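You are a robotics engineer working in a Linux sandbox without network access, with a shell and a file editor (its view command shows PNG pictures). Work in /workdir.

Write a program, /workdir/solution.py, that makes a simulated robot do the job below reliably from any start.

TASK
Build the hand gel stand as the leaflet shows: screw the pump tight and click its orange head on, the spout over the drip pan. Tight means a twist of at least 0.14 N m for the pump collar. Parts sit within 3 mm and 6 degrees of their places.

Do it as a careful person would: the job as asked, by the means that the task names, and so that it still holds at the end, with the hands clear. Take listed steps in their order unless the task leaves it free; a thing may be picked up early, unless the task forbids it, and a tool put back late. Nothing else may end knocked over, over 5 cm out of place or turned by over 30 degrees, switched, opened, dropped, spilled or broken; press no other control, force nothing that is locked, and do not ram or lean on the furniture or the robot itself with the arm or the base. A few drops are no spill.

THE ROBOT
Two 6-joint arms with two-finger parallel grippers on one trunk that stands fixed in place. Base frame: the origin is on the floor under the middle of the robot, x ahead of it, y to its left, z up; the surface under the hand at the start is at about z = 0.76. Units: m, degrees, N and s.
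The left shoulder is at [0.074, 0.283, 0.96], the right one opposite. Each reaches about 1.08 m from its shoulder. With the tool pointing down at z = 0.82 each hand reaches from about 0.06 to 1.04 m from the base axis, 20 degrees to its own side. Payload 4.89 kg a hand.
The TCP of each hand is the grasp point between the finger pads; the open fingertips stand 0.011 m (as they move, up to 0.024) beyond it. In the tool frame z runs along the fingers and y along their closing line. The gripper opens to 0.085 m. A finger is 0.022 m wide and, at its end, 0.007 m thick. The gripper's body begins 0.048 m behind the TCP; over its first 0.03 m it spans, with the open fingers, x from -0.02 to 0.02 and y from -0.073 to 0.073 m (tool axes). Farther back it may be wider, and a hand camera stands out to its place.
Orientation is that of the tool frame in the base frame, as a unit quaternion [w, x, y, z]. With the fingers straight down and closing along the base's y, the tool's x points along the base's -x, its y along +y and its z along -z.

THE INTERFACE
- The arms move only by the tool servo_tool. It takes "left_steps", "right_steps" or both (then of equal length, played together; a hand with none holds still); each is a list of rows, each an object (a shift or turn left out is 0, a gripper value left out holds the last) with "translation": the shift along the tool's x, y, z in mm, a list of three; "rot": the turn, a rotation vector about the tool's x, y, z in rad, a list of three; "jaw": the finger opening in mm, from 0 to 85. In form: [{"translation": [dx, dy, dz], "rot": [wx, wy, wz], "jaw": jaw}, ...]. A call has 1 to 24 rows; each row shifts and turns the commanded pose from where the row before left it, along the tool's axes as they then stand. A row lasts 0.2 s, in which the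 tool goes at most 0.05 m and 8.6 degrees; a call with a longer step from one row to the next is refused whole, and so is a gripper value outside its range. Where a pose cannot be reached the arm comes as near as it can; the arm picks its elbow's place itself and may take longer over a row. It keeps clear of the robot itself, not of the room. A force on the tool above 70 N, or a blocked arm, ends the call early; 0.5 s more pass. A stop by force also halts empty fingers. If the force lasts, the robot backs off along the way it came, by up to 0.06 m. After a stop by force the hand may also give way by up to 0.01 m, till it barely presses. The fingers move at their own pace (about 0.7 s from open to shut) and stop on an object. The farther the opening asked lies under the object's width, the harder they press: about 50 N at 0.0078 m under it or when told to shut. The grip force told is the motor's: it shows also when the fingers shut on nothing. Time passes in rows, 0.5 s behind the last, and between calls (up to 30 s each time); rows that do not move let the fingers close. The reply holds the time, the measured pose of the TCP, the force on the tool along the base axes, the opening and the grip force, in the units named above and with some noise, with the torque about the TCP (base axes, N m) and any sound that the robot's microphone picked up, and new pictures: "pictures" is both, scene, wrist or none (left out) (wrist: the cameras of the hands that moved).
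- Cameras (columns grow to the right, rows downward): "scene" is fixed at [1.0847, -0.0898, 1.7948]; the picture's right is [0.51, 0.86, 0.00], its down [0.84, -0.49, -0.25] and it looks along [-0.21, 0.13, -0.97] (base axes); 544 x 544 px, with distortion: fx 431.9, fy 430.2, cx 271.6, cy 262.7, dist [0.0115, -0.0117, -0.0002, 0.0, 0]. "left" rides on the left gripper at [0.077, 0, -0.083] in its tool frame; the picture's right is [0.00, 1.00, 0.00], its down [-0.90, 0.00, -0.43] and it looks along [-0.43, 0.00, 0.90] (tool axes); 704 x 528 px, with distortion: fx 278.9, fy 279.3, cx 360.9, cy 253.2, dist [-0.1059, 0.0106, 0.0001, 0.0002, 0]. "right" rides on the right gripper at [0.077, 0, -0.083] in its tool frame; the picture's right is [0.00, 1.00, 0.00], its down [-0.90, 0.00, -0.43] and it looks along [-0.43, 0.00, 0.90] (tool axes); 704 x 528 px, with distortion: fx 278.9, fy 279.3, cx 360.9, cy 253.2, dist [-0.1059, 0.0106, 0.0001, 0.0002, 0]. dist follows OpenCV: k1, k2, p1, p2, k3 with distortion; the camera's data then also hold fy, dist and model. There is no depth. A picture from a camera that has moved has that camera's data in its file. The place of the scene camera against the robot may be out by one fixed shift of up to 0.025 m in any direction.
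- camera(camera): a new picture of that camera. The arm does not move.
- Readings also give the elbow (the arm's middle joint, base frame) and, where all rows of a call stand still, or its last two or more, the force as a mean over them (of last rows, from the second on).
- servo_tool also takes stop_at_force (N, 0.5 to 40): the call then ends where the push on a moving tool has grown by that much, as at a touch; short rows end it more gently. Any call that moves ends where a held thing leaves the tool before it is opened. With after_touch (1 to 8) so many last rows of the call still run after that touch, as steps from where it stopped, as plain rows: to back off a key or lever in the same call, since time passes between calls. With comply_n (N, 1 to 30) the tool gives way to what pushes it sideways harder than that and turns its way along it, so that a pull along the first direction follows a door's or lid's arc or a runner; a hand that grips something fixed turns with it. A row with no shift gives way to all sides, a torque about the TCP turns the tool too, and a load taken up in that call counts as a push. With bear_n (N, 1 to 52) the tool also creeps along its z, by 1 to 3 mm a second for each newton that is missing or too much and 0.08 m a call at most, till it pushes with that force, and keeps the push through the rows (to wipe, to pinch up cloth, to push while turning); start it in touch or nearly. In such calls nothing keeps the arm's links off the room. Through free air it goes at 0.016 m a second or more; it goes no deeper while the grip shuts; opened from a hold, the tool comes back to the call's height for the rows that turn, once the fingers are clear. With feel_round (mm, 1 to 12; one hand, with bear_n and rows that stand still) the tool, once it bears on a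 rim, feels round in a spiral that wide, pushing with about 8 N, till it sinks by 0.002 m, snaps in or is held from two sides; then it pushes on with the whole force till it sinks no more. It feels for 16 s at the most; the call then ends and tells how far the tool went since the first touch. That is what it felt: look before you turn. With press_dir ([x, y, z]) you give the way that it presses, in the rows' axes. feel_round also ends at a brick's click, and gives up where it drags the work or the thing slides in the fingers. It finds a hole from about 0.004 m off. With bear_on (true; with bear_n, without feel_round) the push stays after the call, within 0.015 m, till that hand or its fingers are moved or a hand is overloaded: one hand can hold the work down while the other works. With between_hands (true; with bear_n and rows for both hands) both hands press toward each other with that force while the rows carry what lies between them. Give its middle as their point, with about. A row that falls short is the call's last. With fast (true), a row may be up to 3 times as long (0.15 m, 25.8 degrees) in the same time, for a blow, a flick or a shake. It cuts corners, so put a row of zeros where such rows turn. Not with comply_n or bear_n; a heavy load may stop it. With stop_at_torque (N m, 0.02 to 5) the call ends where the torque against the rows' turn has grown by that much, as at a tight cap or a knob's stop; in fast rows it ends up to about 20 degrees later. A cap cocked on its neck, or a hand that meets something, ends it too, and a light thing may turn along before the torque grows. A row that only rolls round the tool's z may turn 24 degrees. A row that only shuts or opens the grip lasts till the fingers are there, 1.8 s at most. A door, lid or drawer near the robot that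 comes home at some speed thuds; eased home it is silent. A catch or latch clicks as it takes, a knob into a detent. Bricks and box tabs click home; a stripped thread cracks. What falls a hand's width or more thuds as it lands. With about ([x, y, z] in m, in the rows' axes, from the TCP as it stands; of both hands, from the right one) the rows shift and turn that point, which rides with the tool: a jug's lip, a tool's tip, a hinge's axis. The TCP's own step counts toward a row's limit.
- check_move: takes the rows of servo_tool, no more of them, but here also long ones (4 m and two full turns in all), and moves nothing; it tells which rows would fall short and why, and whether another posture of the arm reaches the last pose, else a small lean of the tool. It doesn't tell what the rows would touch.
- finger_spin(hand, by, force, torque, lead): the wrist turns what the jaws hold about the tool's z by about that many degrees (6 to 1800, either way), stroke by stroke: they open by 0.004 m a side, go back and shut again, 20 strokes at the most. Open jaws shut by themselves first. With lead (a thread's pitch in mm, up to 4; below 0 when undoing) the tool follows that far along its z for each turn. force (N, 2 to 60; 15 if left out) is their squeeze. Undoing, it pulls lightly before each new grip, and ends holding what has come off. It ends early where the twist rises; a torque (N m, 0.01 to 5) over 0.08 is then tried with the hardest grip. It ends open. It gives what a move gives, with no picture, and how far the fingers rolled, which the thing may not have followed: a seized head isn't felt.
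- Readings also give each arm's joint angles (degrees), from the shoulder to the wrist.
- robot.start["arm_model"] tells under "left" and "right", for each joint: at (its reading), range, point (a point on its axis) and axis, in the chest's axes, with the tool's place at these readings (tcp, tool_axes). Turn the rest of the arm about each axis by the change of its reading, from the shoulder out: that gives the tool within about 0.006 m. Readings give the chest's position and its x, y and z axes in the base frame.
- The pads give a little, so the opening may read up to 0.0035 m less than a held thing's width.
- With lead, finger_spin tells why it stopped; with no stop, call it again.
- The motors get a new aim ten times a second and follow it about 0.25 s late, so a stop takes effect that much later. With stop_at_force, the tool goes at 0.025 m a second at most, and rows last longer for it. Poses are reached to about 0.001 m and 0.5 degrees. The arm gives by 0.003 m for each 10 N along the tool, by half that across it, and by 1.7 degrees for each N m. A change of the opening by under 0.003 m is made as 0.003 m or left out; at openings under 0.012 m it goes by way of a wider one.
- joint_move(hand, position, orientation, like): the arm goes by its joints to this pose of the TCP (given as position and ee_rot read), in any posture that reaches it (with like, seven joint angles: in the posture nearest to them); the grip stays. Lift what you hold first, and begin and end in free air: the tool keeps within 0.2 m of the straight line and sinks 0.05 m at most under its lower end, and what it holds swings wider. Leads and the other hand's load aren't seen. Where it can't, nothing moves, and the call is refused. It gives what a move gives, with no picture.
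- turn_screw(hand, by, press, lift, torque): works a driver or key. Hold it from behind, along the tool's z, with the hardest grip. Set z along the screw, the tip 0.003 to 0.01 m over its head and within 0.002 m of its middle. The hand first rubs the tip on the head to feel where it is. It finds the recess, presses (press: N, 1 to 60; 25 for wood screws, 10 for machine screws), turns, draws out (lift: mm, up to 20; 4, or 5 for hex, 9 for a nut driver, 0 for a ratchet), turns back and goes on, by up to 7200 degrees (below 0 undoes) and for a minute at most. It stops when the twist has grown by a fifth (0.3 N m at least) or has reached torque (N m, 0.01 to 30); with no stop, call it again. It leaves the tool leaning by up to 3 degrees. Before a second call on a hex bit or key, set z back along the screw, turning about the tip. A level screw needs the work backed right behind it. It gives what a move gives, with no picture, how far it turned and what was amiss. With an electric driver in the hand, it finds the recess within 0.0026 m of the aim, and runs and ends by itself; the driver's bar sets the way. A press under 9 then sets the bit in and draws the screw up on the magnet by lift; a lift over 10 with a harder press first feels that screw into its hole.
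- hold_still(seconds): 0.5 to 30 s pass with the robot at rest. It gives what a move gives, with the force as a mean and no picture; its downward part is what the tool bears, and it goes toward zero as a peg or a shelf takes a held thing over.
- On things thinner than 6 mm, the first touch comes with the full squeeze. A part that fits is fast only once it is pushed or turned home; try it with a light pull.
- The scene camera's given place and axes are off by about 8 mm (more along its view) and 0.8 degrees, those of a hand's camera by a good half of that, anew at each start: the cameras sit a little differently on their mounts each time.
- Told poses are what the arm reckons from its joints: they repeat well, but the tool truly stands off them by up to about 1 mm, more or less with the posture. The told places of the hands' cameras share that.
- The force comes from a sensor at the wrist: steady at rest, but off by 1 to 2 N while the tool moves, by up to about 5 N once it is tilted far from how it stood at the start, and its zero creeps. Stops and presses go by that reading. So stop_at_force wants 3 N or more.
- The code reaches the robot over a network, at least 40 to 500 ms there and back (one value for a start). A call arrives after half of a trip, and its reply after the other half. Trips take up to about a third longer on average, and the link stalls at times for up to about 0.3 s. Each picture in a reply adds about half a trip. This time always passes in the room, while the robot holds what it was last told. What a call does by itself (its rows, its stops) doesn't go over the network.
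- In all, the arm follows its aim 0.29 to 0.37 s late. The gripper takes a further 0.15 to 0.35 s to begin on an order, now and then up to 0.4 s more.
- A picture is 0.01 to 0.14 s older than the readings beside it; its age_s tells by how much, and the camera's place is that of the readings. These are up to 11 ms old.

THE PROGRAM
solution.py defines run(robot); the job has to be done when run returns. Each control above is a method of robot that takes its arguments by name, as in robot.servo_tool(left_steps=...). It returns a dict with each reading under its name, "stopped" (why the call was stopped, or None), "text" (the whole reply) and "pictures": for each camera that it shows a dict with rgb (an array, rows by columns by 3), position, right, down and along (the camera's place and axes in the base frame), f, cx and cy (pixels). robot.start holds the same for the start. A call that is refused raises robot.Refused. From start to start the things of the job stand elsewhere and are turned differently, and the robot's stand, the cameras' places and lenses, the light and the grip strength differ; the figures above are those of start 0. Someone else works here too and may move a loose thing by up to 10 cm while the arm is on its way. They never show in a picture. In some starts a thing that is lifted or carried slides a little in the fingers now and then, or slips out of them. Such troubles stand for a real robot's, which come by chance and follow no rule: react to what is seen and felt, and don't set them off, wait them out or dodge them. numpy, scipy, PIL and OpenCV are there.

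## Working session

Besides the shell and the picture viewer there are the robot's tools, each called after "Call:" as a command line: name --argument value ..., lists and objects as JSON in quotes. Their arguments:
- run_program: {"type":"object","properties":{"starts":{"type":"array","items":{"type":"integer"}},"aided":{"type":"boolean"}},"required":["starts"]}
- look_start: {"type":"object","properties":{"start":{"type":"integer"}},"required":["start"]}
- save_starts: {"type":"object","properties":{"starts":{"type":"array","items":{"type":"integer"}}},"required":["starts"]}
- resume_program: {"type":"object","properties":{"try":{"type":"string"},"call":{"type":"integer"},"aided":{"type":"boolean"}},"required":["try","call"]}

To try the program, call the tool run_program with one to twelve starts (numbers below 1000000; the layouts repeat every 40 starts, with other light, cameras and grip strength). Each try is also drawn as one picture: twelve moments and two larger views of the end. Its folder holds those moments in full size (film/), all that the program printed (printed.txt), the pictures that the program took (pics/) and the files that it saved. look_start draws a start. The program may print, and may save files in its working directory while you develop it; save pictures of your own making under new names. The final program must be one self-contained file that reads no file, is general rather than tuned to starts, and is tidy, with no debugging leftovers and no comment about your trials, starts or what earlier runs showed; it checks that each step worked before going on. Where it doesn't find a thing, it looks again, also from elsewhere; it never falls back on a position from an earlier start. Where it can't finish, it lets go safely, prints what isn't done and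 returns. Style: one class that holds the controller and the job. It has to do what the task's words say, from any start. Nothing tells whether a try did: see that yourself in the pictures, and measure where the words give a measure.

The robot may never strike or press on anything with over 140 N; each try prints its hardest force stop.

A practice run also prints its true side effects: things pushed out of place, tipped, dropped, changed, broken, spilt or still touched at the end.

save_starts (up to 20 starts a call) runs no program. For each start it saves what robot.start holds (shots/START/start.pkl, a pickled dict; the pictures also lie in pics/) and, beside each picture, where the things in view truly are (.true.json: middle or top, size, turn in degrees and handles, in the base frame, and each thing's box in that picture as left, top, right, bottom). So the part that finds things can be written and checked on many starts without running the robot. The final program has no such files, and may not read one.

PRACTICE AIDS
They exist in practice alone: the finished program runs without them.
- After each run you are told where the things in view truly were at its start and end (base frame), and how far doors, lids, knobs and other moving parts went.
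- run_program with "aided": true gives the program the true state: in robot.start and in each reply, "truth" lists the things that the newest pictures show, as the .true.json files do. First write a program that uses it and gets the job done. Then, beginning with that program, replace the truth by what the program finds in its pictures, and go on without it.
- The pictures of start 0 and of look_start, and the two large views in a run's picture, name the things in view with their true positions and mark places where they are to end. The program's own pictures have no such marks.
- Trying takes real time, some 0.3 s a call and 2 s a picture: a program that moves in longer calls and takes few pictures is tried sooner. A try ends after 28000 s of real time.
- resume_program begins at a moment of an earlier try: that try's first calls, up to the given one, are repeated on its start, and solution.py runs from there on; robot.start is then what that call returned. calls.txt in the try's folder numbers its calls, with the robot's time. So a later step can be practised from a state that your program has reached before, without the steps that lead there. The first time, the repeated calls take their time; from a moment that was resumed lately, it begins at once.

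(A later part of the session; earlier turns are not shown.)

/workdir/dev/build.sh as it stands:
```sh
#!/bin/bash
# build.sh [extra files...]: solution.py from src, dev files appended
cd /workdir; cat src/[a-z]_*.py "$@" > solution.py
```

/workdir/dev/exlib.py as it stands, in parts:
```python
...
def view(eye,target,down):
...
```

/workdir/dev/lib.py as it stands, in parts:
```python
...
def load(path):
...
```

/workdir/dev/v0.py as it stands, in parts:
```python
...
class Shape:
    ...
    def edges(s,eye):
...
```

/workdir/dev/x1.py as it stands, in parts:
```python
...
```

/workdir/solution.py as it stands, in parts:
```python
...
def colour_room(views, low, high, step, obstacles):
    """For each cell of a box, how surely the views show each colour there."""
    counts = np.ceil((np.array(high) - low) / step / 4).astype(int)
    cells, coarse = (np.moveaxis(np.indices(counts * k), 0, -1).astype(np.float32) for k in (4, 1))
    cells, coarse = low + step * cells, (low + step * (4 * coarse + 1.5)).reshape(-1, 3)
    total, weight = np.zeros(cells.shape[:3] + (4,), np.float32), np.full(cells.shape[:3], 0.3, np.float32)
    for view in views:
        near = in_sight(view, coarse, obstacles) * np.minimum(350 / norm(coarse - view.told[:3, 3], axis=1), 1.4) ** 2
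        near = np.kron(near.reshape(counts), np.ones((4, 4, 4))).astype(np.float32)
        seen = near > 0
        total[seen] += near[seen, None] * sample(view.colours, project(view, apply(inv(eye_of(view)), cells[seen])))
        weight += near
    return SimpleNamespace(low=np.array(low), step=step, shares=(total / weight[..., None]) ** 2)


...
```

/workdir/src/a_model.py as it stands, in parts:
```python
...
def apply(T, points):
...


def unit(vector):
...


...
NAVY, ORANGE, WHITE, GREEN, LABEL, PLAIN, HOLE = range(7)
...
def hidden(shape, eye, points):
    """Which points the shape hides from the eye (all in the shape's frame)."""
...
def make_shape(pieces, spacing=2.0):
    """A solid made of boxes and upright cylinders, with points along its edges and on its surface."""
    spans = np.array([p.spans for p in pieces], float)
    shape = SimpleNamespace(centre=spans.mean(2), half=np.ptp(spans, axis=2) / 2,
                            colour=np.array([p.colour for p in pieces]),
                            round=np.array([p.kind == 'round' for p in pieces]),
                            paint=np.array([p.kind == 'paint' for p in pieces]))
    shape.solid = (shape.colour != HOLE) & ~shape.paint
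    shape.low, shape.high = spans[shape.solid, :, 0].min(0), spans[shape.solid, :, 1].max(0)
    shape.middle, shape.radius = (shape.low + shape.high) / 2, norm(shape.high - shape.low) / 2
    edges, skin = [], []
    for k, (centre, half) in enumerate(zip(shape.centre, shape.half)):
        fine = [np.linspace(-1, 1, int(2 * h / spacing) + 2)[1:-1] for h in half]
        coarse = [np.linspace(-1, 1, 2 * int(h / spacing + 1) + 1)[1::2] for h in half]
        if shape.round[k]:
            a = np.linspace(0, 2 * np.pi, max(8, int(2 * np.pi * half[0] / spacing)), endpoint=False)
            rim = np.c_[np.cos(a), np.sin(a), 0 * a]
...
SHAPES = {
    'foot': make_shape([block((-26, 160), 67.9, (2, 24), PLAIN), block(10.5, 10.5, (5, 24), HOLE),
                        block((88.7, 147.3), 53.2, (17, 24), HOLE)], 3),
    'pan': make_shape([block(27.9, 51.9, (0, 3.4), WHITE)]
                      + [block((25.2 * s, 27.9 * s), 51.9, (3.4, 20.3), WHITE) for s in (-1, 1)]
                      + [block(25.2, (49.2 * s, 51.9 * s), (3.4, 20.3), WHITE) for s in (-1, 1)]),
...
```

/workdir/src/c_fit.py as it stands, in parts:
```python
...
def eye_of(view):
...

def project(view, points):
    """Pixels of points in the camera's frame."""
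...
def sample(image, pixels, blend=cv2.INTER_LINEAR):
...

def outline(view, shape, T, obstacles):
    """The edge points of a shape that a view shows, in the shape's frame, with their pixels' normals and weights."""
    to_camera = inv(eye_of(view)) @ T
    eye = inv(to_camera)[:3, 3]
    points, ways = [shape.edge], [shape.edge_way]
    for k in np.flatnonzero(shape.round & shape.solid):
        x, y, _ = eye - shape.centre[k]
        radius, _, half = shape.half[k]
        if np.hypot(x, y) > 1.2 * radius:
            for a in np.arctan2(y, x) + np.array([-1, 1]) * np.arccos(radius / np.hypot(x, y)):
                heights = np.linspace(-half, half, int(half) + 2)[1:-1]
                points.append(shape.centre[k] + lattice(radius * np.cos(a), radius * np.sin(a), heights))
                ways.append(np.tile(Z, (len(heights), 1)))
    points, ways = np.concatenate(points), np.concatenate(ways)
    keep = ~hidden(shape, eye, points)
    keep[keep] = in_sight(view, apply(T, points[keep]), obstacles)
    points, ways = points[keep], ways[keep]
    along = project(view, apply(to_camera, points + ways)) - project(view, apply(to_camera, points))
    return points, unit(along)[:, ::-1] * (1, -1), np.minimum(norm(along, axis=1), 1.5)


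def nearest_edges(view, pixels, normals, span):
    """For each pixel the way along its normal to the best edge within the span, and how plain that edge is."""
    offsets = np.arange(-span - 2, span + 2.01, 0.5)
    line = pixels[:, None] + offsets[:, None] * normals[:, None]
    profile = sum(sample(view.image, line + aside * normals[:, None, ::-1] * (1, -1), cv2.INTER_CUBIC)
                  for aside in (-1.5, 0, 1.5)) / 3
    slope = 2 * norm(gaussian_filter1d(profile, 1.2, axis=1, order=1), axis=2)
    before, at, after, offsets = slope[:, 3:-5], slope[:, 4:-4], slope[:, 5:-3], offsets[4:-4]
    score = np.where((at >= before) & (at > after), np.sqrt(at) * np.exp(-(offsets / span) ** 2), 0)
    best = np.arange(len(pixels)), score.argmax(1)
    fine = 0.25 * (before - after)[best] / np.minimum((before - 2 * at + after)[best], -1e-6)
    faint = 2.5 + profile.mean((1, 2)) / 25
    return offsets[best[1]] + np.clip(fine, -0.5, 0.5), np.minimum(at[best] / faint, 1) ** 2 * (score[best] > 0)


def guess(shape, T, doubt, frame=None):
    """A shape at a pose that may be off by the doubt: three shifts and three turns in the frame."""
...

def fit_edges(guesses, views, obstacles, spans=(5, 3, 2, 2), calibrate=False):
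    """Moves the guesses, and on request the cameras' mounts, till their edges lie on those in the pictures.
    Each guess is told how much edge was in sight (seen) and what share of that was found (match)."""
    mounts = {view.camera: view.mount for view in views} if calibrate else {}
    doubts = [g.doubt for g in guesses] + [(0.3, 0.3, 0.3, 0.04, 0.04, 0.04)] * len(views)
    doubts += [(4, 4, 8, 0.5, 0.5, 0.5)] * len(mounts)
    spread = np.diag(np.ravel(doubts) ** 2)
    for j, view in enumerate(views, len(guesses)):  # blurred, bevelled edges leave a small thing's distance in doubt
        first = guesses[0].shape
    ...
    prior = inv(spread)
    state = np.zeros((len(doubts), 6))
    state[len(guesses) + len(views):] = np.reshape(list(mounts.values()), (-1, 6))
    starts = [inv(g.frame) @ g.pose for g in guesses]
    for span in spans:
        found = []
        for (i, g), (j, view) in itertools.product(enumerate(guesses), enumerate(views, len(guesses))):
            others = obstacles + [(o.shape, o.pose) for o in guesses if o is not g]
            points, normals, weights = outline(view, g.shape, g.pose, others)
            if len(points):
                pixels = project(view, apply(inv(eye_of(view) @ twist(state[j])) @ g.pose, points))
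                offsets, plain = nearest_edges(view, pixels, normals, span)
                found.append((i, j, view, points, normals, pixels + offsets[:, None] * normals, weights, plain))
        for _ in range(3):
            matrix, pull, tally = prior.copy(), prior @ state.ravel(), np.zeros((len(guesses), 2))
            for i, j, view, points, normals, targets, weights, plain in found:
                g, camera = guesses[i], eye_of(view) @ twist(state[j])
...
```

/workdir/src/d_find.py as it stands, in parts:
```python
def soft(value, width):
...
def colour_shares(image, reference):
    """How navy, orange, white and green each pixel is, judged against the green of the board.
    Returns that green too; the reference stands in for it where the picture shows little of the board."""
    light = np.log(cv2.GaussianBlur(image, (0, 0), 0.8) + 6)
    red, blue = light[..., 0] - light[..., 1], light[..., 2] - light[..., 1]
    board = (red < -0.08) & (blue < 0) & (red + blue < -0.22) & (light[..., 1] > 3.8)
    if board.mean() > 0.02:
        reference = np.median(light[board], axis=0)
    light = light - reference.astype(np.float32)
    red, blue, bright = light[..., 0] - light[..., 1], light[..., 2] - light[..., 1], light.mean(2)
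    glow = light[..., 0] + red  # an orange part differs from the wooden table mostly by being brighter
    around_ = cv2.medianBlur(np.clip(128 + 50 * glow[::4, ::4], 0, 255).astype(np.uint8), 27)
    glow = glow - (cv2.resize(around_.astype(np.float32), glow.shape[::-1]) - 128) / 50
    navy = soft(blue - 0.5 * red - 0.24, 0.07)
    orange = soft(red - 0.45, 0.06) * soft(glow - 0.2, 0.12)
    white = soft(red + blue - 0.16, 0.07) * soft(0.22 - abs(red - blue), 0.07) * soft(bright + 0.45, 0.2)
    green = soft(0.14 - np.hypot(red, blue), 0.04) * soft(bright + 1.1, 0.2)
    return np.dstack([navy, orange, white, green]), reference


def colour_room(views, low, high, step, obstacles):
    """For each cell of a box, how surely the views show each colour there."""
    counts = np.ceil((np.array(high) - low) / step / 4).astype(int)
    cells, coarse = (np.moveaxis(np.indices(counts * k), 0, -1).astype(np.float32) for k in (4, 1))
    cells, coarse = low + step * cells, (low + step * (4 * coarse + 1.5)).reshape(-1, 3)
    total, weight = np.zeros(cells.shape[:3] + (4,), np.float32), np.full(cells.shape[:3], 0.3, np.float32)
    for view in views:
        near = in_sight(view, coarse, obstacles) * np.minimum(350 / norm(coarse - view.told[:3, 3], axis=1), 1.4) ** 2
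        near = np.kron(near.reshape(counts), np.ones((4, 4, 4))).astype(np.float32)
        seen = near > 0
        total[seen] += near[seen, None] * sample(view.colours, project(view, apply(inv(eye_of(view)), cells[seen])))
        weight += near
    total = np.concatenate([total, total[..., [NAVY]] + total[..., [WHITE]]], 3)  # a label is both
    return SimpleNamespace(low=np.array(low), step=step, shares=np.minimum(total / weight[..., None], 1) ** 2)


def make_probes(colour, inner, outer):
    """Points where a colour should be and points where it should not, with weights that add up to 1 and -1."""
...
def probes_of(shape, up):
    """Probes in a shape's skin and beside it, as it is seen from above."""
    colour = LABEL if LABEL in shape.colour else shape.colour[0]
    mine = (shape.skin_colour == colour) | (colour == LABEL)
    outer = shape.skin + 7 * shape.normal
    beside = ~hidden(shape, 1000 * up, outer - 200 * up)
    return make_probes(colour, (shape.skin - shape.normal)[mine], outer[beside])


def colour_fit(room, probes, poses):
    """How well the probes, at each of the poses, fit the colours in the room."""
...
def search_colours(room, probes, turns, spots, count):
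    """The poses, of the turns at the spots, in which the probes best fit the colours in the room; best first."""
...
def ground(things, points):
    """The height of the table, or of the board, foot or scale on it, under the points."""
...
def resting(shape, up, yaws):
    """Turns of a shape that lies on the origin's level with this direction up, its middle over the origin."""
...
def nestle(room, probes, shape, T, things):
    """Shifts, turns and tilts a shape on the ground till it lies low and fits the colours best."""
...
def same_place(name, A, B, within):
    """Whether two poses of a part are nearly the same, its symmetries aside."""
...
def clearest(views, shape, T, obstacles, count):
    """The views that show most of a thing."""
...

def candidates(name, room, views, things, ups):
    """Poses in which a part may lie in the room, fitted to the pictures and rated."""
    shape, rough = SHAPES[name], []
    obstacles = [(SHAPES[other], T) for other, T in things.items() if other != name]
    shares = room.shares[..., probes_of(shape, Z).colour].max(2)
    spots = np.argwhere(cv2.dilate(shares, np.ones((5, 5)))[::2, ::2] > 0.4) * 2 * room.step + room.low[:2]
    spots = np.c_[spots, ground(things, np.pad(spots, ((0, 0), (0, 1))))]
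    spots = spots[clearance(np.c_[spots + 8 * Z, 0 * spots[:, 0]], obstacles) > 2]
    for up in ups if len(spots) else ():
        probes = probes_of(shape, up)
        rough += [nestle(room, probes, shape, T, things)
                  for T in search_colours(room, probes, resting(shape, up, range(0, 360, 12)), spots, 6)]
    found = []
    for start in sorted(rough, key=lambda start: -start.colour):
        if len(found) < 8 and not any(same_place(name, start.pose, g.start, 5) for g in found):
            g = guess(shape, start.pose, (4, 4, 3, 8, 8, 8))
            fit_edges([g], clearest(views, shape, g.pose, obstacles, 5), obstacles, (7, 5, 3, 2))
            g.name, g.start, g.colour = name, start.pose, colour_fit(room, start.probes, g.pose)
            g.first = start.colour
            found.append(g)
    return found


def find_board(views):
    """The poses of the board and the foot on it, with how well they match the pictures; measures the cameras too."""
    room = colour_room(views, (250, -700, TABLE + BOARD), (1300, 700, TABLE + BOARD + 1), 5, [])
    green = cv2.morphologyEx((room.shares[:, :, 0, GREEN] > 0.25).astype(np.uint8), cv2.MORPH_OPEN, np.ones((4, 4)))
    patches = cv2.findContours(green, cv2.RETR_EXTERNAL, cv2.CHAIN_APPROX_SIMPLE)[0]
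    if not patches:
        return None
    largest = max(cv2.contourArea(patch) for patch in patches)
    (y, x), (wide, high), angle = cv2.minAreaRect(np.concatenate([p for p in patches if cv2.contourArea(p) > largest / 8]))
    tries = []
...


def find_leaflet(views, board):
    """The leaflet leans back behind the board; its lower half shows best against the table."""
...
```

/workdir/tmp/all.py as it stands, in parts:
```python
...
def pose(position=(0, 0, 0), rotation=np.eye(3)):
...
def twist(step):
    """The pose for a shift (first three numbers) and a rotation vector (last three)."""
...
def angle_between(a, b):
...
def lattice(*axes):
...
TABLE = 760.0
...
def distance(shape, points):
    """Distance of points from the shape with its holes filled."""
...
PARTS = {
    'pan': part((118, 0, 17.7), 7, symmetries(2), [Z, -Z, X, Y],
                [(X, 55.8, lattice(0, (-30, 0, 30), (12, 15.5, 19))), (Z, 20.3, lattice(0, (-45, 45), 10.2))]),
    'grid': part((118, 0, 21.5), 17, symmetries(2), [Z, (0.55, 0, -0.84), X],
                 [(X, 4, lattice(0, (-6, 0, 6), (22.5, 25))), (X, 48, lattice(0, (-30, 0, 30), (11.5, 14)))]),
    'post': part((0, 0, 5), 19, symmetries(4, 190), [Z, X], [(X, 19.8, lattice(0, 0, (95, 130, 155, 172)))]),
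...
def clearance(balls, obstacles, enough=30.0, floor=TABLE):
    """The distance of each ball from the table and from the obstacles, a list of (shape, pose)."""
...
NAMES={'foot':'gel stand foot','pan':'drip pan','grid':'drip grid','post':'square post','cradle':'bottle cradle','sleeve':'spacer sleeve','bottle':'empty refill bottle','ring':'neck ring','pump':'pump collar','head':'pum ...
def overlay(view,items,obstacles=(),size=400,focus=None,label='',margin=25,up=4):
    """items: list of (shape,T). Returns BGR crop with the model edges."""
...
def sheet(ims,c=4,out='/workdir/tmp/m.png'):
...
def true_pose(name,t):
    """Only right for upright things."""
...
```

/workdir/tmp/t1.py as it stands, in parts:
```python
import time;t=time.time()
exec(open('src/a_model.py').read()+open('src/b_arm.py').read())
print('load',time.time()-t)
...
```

View /workdir/tmp/m.png

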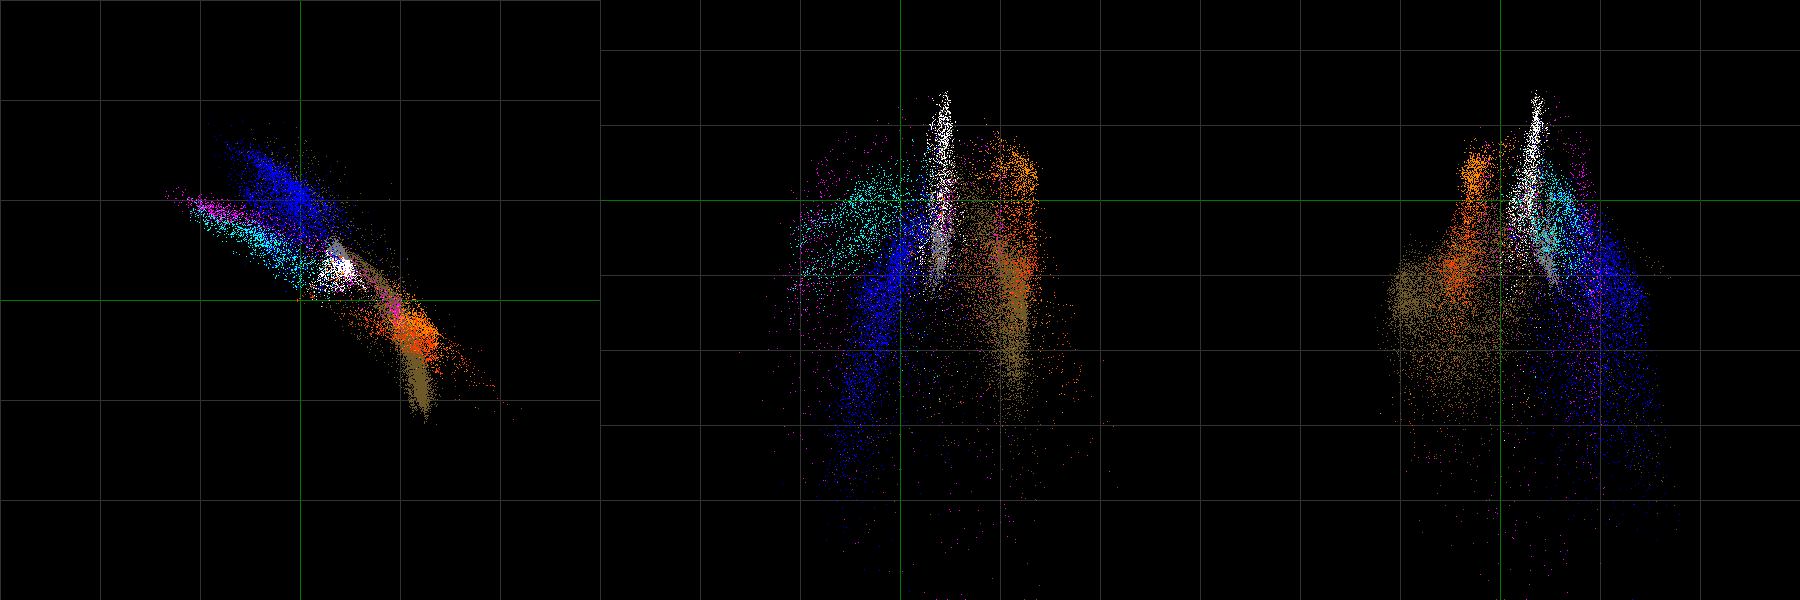

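```bash
cd /workdir; python - <<'E'
s=open('src/d_find.py').read()
a=s.index('    glow = light[..., 0] + red'); b=s.index('def colour_room')
s=s[:a]+'''    glow = light[..., 0] + red + blue  # an orange part is brighter and less yellow than the wood around it
    nearby = cv2.medianBlur(np.clip(128 + 50 * glow[::4, ::4], 128, 255).astype(np.uint8), 27)
    glow = glow - (cv2.resize(nearby.astype(np.float32), glow.shape[::-1]) - 128) / 50
    cool = soft(blue - 0.5 * red - 0.24, 0.07)
    navy = cool * soft(blue + 0.6 * red - 0.3, 0.06)
    orange = soft(red - 0.43, 0.06) * soft(glow - 0.22, 0.12)
    white = soft(red + blue - 0.16, 0.07) * soft(0.22 - abs(red - blue), 0.07) * soft(bright + 0.45, 0.2)
    green = soft(0.14 - np.hypot(red, blue), 0.04) * soft(bright + 1.1, 0.2)
    return np.dstack([navy, orange, white, green, np.minimum(white + cool - navy, 1)]), reference


'''+s[b:]
s=s.replace("np.zeros(cells.shape[:3] + (4,), np.float32)","np.zeros(cells.shape[:3] + (5,), np.float32)")
s=s.replace("    total = np.concatenate([total, total[..., [NAVY]] + total[..., [WHITE]]], 3)  # a label is both\n","").replace("np.minimum(total / weight[..., None], 1) ** 2","(total / weight[..., None]) ** 2")
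s=s.replace('''    colour = LABEL if LABEL in shape.colour else shape.colour[0]
    mine = (shape.skin_colour == colour) | (colour == LABEL)
    outer = shape.skin + 7 * shape.normal
    beside = ~hidden(shape, 1000 * up, outer - 200 * up)
    return make_probes(colour, (shape.skin - shape.normal)[mine], outer[beside])
''','''    mine = (shape.skin_colour == shape.tint) | (shape.tint == LABEL)
    outer = shape.skin + 7 * shape.normal
    beside = ~np.any([hidden(shape, 1000 * up, outer - 200 * up + aside) for aside in 3 * np.r_[np.eye(3), -np.eye(3)]], 0)
    return make_probes(shape.tint, (shape.skin - shape.normal)[mine], outer[beside])
''')
s=s.replace("room.shares[..., probes_of(shape, Z).colour]","room.shares[..., shape.tint]")
s=s.replace('''            g = guess(shape, start.pose, (4, 4, 3, 8, 8, 8))
            fit_edges([g], clearest(views, shape, g.pose, obstacles, 5), obstacles, (7, 5, 3, 2))
''','''            g = guess(shape, start.pose, (5, 5, 4, 10, 10, 10))
            chosen = clearest(views, shape, g.pose, obstacles, 5)
            fit_edges([g], chosen, obstacles, (10, 6, 4), by_colour=True)
            g = guess(shape, g.pose, (3, 3, 3, 5, 5, 5))
            fit_edges([g], chosen, obstacles, (3, 2, 2))
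''')
s=s.replace("spots = spots[clearance(np.c_[spots + 8 * Z, 0 * spots[:, 0]], obstacles) > 2]","spots = spots[clearance(np.c_[spots + 8 * Z, 0 * spots[:, 0]], obstacles + [(SHAPES['beside'], things['board'])]) > 2]")
open('src/d_find.py','w').write(s)
s=open('src/a_model.py').read()
s=s.replace("    shape.low, shape.high = spans","    shape.tint = LABEL if LABEL in shape.colour else shape.colour[0]\n    shape.low, shape.high = spans")
open('src/a_model.py','w').write(s)
s=open('src/c_fit.py').read()
s=s.replace('''def outline(view, shape, T, obstacles):
    """The edge points of a shape that a view shows, in the shape's frame, with their pixels' normals and weights."""
''','''def outline(view, shape, T, obstacles, outer_only=False):
    """The edge points of a shape that a view shows, in the shape's frame, with their pixels' normals and weights.
    On request only those against the background, with their normals pointing out."""
''')
s=s.replace('''    points, ways = points[keep], ways[keep]
    along =''','''    points, ways = points[keep], ways[keep]
    if outer_only:
        ray = unit(points - eye)
        beside = points + np.multiply.outer((0.7, 5, -0.7, -5), unit(np.cross(ways, ray)))
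        free = ~hidden(shape, eye, (eye + 2 * (beside - eye)).reshape(-1, 3)).reshape(2, 2, -1).any(1)
        points, ways = np.r_[points[free[0]], points[free[1]]], np.r_[ways[free[0]], -ways[free[1]]]
    along =''')
s=s.replace('''def nearest_edges(view, pixels, normals, span):
    """For each pixel the way along its normal to the best edge within the span, and how plain that edge is."""
''','''def nearest_edges(view, pixels, normals, span, colour=None):
    """For each pixel the way along its normal to the best edge within the span, and how plain that edge is.
    With a colour, only edges at which that colour ends count."""
''')
s=s.replace('''    profile = sum(sample(view.image, line + aside * normals[:, None, ::-1] * (1, -1), cv2.INTER_CUBIC)
                  for aside in (-1.5, 0, 1.5)) / 3
    slope = 2 * norm(gaussian_filter1d(profile, 1.2, axis=1, order=1), axis=2)
''','''    lines = line + np.multiply.outer((-1.5, 0, 1.5), normals[:, None, ::-1] * (1, -1))
    if colour is None:
        profile = sample(view.image, lines, cv2.INTER_CUBIC).mean(0)
        slope = 2 * norm(gaussian_filter1d(profile, 1.2, axis=1, order=1), axis=2)
    else:
        profile = 30 * sample(view.colours, lines).mean(0)[..., [colour]]
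        slope = 2 * np.maximum(-gaussian_filter1d(profile[..., 0], 1.5, axis=1, order=1), 0)
''')
s=s.replace("spans=(5, 3, 2, 2), calibrate=False):","spans=(5, 3, 2, 2), calibrate=False, by_colour=False):")
s=s.replace("outline(view, g.shape, g.pose, others)","outline(view, g.shape, g.pose, others, by_colour)").replace("nearest_edges(view, pixels, normals, span)\n","nearest_edges(view, pixels, normals, span, g.shape.tint if by_colour else None)\n")
open('src/c_fit.py','w').write(s)
E
cat > tmp/t13.py <<'E'
exec(open('/workdir/dev/lib.py').read())
V,t=load('runs/029_start8/survey.pkl'); b,f=find_board(V[:4])
v=V[13]; s=SHAPES['head']; T=true_pose('head',t[NAMES['head']])
p,n,w=outline(v,s,T,[],True); px=project(v,apply(inv(eye_of(v))@T,p)); c=px.mean(0)
print(len(p),np.mean(((px-c)*n).sum(1)>0))
E
python tmp/t13.py; python tmp/t11.py runs/029_start8 runs/029_start9 runs/029_start0
```

```text
107 0.9158878504672897
runs/029_start8Traceback (most recent call last):
  File "/workdir/tmp/t11.py", line 14, in <module>
    t0=time.time(); C=candidates(name,room,V,things,PARTS[name].rests); tr=t.get(NAMES[name])
                      ~~~~~~~~~~^^^^^^^^^^^^^^^^^^^^^^^^^^^^^^^^^^^^^^
  File "/workdir/tmp/all.py", line 693, in candidates
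    probes = probes_of(shape, up)
  File "/workdir/tmp/all.py", line 610, in probes_of
    return make_probes(shape.tint, (shape.skin - shape.normal)[mine], outer[beside])
  File "/workdir/tmp/all.py", line 601, in make_probes
    weights = [np.full(len(points), sign / len(points)) for points, sign in zip(groups, (1, -1))]
                                    ~~~~~^~~~~~~~~~~~~
ZeroDivisionError: division by zero
```

```bash
cd /workdir; sed -i 's/hidden(shape, 1000 \* up, outer/hidden(shape, 1e5 * up, outer/' src/d_find.py; python tmp/t11.py runs/029_start8 runs/029_start9 runs/029_start0
```

```text
runs/029_start8
  pan 1.6s tilt 0   1 t179 c0.57 m0.86 s639 |   1 t179 c0.57 m0.85 s639 |   1 t  1 c0.55 m0.79 s1205 |   0 t  0 c0.52 m0.75 s1217
  grid 2.9s tilt 0   0 t  0 c0.71 m0.80 s3088 |   8 t179 c0.63 m0.64 s3067 |  12 t167 c0.60 m0.54 s3007 | 288 t 90 c0.23 m0.29 s2096
  cradle 1.0s tilt 0   0 t  0 c0.48 m0.89 s1975 | 471 t108 c0.44 m0.45 s1362 | 467 t 67 c0.39 m0.42 s1280 |  13 t  2 c0.24 m0.42 s1973
  sleeve 0.5s tilt 90   0 t 91 c0.50 m0.81 s553 |   0 t 91 c0.31 m0.83 s601 |  19 t  4 c0.27 m0.38 s581 |  20 t  3 c0.25 m0.37 s587
  bottle 1.5s tilt 0   1 t  0 c0.42 m0.86 s1628 | 585 t 89 c0.21 m0.43 s848 |  31 t 95 c0.21 m0.40 s1553 | 566 t  9 c0.22 m0.38 s965
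  ring 1.0s tilt 9   1 t  9 c0.69 m0.85 s1529 |   6 t173 c0.61 m0.58 s1423 | 388 t171 c0.49 m0.48 s1192 | 390 t  6 c0.50 m0.43 s1295
  pump 0.6s tilt 90   1 t 90 c0.53 m0.80 s654 |  57 t 90 c0.35 m0.48 s695 | 478 t 78 c0.31 m0.33 s474 | 494 t 76 c0.31 m0.32 s461
  head 0.8s tilt 0   1 t  1 c0.60 m0.76 s606 |   7 t160 c0.60 m0.52 s795 |   7 t100 c0.60 m0.33 s694 | 287 t 12 c0.46 m0.31 s459
  sign 1.1s tilt 60   0 t 60 c0.67 m0.78 s1752 |  43 t111 c0.57 m0.49 s896 | 411 t108 c0.40 m0.51 s1613 | 442 t 91 c0.51 m0.37 s1666
runs/029_start9
  pan 1.4s tilt 0   2 t178 c0.56 m0.88 s688 |   2 t178 c0.56 m0.88 s688 |   2 t178 c0.56 m0.88 s688 |   3 t  2 c0.56 m0.58 s1363
  grid 2.9s tilt 7   1 t  7 c0.58 m0.82 s2701 |   1 t  7 c0.58 m0.82 s2701 |   1 t  7 c0.56 m0.82 s2700 |  10 t170 c0.47 m0.62 s2890
  cradle 1.1s tilt 0   1 t  0 c0.38 m0.83 s1885 | 317 t 50 c0.34 m0.42 s1179 |   9 t 85 c0.22 m0.35 s1398 | 322 t  2 c0.17 m0.38 s1579
  sleeve 0.5s tilt 0   1 t  0 c0.46 m0.85 s793 | 452 t 79 c0.17 m0.26 s643 | 463 t116 c0.19 m0.24 s604 | 451 t111 c0.18 m0.24 s616
  bottle 1.7s tilt 90   2 t 91 c0.26 m0.65 s1397 |  25 t 89 c0.26 m0.51 s1426 | 283 t 96 c0.27 m0.47 s983 | 782 t 91 c0.33 m0.34 s1430
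  ring 1.1s tilt 0   1 t  0 c0.53 m0.86 s1169 | 693 t  7 c0.44 m0.45 s1141 | 693 t  6 c0.45 m0.43 s1140 | 692 t149 c0.43 m0.39 s1150
  pump 0.6s tilt 90   1 t 90 c0.47 m0.86 s817 |  58 t 89 c0.34 m0.54 s748 |  31 t 94 c0.32 m0.45 s631 | 116 t 90 c0.32 m0.42 s721
  head 0.8s tilt 0   1 t  0 c0.49 m0.81 s596 |   9 t168 c0.53 m0.46 s730 |   9 t146 c0.49 m0.39 s711 |   7 t101 c0.49 m0.35 s649
  sign 1.2s tilt 0   1 t  0 c0.34 m0.84 s1955 | 573 t 91 c0.48 m0.45 s1324 | 583 t 75 c0.45 m0.42 s1264 | 582 t 76 c0.45 m0.41 s1260
runs/029_start0
  pan 1.3s tilt 12   0 t168 c0.52 m0.90 s813 |   0 t168 c0.49 m0.92 s819 |   0 t168 c0.49 m0.92 s819 |   1 t 12 c0.45 m0.82 s1535
  grid 3.0s tilt 7   1 t  7 c0.72 m0.73 s3593 |   8 t169 c0.71 m0.56 s3629 |   8 t169 c0.71 m0.56 s3619 |   8 t169 c0.71 m0.49 s3502
  cradle 1.1s tilt 0   1 t  0 c0.41 m0.83 s1961 | 200 t 87 c0.33 m0.50 s1309 | 205 t 98 c0.27 m0.47 s1388 | 206 t 11 c0.29 m0.40 s1645
  sleeve 0.5s tilt 90   1 t 92 c0.59 m0.60 s679 |  19 t  2 c0.30 m0.34 s705 |  16 t 10 c0.29 m0.28 s704 |  22 t  6 c0.27 m0.25 s708
  bottle 1.7s tilt 0   0 t  0 c0.45 m0.77 s1727 | 444 t 90 c0.32 m0.50 s1657 | 446 t 88 c0.36 m0.45 s1681 | 437 t 95 c0.26 m0.41 s1490
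  ring 1.1s tilt 0 680 t164 c0.56 m0.44 s1338 | 681 t  6 c0.54 m0.41 s1434 | 684 t171 c0.49 m0.43 s1336 | 680 t 11 c0.52 m0.38 s1550
  pump 0.7s tilt 90   0 t 90 c0.60 m0.83 s773 |  58 t 90 c0.45 m0.46 s784 |  28 t 89 c0.38 m0.36 s728 |  53 t 84 c0.40 m0.29 s689
  head 0.8s tilt 0   1 t  0 c0.55 m0.75 s563 |  11 t145 c0.61 m0.45 s704 |   4 t 71 c0.53 m0.41 s624 | 523 t  8 c0.53 m0.33 s576
  sign 1.2s tilt 0   1 t  0 c0.45 m0.75 s1591 | 660 t 86 c0.55 m0.42 s1397 | 652 t 78 c0.56 m0.40 s1409 | 627 t103 c0.54 m0.36 s1909
```

```bash
cd /workdir; python - <<'E'
s=open('src/d_find.py').read()
a=s.index('def candidates'); b=s.index('def find_board')
s=s[:a]+'''def fit_part(shape, T, views, obstacles, rough):
    """Fits a part to the pictures: a rough pose first by the outline of its colour."""
    if rough:
        found = guess(shape, T, (5, 5, 4, 10, 10, 10))
        fit_edges([found], views, obstacles, (10, 6, 4), by_colour=True)
        T = found.pose
    found = guess(shape, T, (3, 3, 3, 5, 5, 5))
    fit_edges([found], views, obstacles, (3, 2, 2))
    return found


def polish(shape, T, views, obstacles):
    """Fits a part from several starts near a pose, also turned over, and keeps the fit that explains most edges."""
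    random, middle = np.random.default_rng(0), pose(shape.middle)
    flips = middle @ twist(np.c_[np.zeros((4, 3)), 180 * np.eye(4, 3, -1)]) @ inv(middle)
    fits = [fit_part(shape, T @ flip, views, obstacles, rough) for flip in flips for rough in (False, True)]
    for size in (1, 0.7, 0.5):
        best = max(fits, key=lambda g: g.seen * (g.match - 0.5))
        nudges = middle @ twist(random.normal(0, size, (2, 6)) * (2, 2, 2, 4, 4, 4)) @ inv(middle)
        fits += [fit_part(shape, best.pose @ nudge, views, obstacles, False) for nudge in nudges]
    return max(fits, key=lambda g: g.seen * (g.match - 0.5))


def find_part(name, room, views, things):
    """The best fit of a part in the room, or None."""
    shape, rough = SHAPES[name], []
    obstacles = [(SHAPES[other], T) for other, T in things.items()]
    shares = cv2.dilate(room.shares[..., shape.tint].max(2), np.ones((5, 5)))
    spots = np.argwhere(shares[::2, ::2] > 0.3) * 2 * room.step + room.low[:2]
    spots = np.c_[spots, ground(things, np.pad(spots, ((0, 0), (0, 1))))]
    spots = spots[clearance(np.c_[spots + 8 * Z, 0 * spots[:, 0]], obstacles + [(SHAPES['beside'], things['board'])]) > 2]
    if not len(spots):
        return None
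    for up in PARTS[name].rests:
        probes = probes_of(shape, up)
        rough += [nestle(room, probes, shape, T, things)
                  for T in search_colours(room, probes, resting(shape, up, range(0, 360, 12)), spots, 6)]
    fits, tried = [], []
    for start in sorted(rough, key=lambda start: -start.colour):
        near = [T for T in tried if norm(apply(T, shape.middle) - apply(start.pose, shape.middle)) < shape.radius]
        if len(tried) < 9 and len(near) < 3 and not any(same_place(name, start.pose, T, 6) for T in near):
            tried.append(start.pose)
            found = fit_part(shape, start.pose, clearest(views, shape, start.pose, obstacles, 5), obstacles, True)
            fits.append((found.match + 0.5 * colour_fit(room, start.probes, found.pose), found.pose))
    T = max(fits, key=lambda pair: pair[0])[1]
    return polish(shape, T, clearest(views, shape, T, obstacles, 5), obstacles)


def find_parts(names, views, things, corners):
    """Finds parts on the stretch of table between the corners, the plainest first."""
    things, found = dict(things), {}
    room = colour_room(views, np.r_[corners.min(0)[:2], TABLE + 1], np.r_[corners.max(0)[:2], TABLE + 135], 3,
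                       [(SHAPES[name], T) for name, T in things.items()])
    cells = room.low + room.step * np.moveaxis(np.indices(room.shares.shape[:3], np.float32), 0, -1)
    for wanted in (0.72, 0.62, 0.55):
        for name in [name for name in names if name not in found]:
            best = find_part(name, room, views, things)
            if best and best.match > wanted:
                found[name], things[name] = best, best.pose
                near = norm(cells - apply(best.pose, best.shape.middle), axis=3) < best.shape.radius + 10
                room.shares[near] *= (distance(best.shape, apply(inv(best.pose), cells[near])) > 7)[:, None]
    return found


'''+s[b:]
open('src/d_find.py','w').write(s)
E
cat > tmp/t14.py <<'E'
exec(open('/workdir/dev/lib.py').read())
import sys,os
ORDER=('cradle','sign','bottle','grid','ring','pan','pump','sleeve','head')
ims=[]
for path in sys.argv[1:]:
    t0=time.time(); V,t=load(path+'/survey.pkl')
    b,f=find_board(V[:4]); l=find_leaflet(V[:4],b.pose); fit_edges([b,f],V,[(l.shape,l.pose)],(4,3,2,2),calibrate=True)
    B=b.pose; p=guess(SHAPES['post'],B@pose((-95,-150,11)),(1,1,.3,1,1,3)); fit_edges([p],V,[(g.shape,g.pose) for g in (b,f,l)],(4,3,2,2))
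    things=dict(board=B,foot=f.pose,leaflet=l.pose,post=p.pose)
    F=find_parts(ORDER,V,things,apply(B,lattice((-290,270),(-450,490),0)))
    line='%s %2.0fs post%.2f'%(path[-2:],time.time()-t0,p.match)
    for n in ORDER:
        tr=t.get(NAMES[n]); g=F.get(n)
        if g is None: line+=f' {n}:MISSING'; continue
        e=norm(apply(g.pose,g.shape.middle)-1000*np.array(tr['centre'])) if tr else -1; tilt=angle_between(g.pose[:3,2],Z)
        if n in('cradle','sleeve'): tilt=min(tilt,180-tilt)
        bad=tr is None or e>3 or abs(tilt-tr['tilt'])>4
        line+=' %s%.2f'%(n[:2],g.match)+('[!%.0fmm t%.0f/%s]'%(e,tilt,tr and tr['tilt']) if bad else '')
        if bad or g.match<.66:
            for v in clearest(V,g.shape,g.pose,[],3): ims.append(overlay(v,[(g.shape,g.pose)],size=300,label=path[-2:]+' '+n))
    print(line,flush=True); pickle.dump({**things,**{n:g.pose for n,g in F.items()}},open(path+'/found.pkl','wb'))
if ims: sheet(ims[:36],6,os.environ.get('OUT','tmp/m.png'))
E
OMP_NUM_THREADS=1 python tmp/t14.py runs/029_start* runs/028_start26
```

```text
t0 23s post0.82 cr0.83 si0.75 bo0.77 gr0.78 ri0.82 pa0.82 pu0.84 sl0.82 he0.76
t3 23s post0.77 cr0.81 si0.73 bo0.77 gr0.81 ri0.85 pa0.74 pu0.81 sl0.87 he0.76
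t8 27s post0.80 cr0.89 si0.79 bo0.86 gr0.80 ri0.85 pa0.76 pu0.78 sl0.81 he0.79
t9 29s post0.79 cr0.83 si0.84 bo0.66 gr0.82 ri0.86 pa0.88[!2mm t179/0] pu0.87 sl0.88 he0.81
26 25s post0.79 cr0.85 si0.82 bo0.80 gr0.81 ri0.86 pa0.87 pu0.87 sl0.89 he0.76
```

```bash
cd /workdir
dev/build.sh dev/draw.py dev/lab.py dev/x1.py
```

```text
(no output)
```

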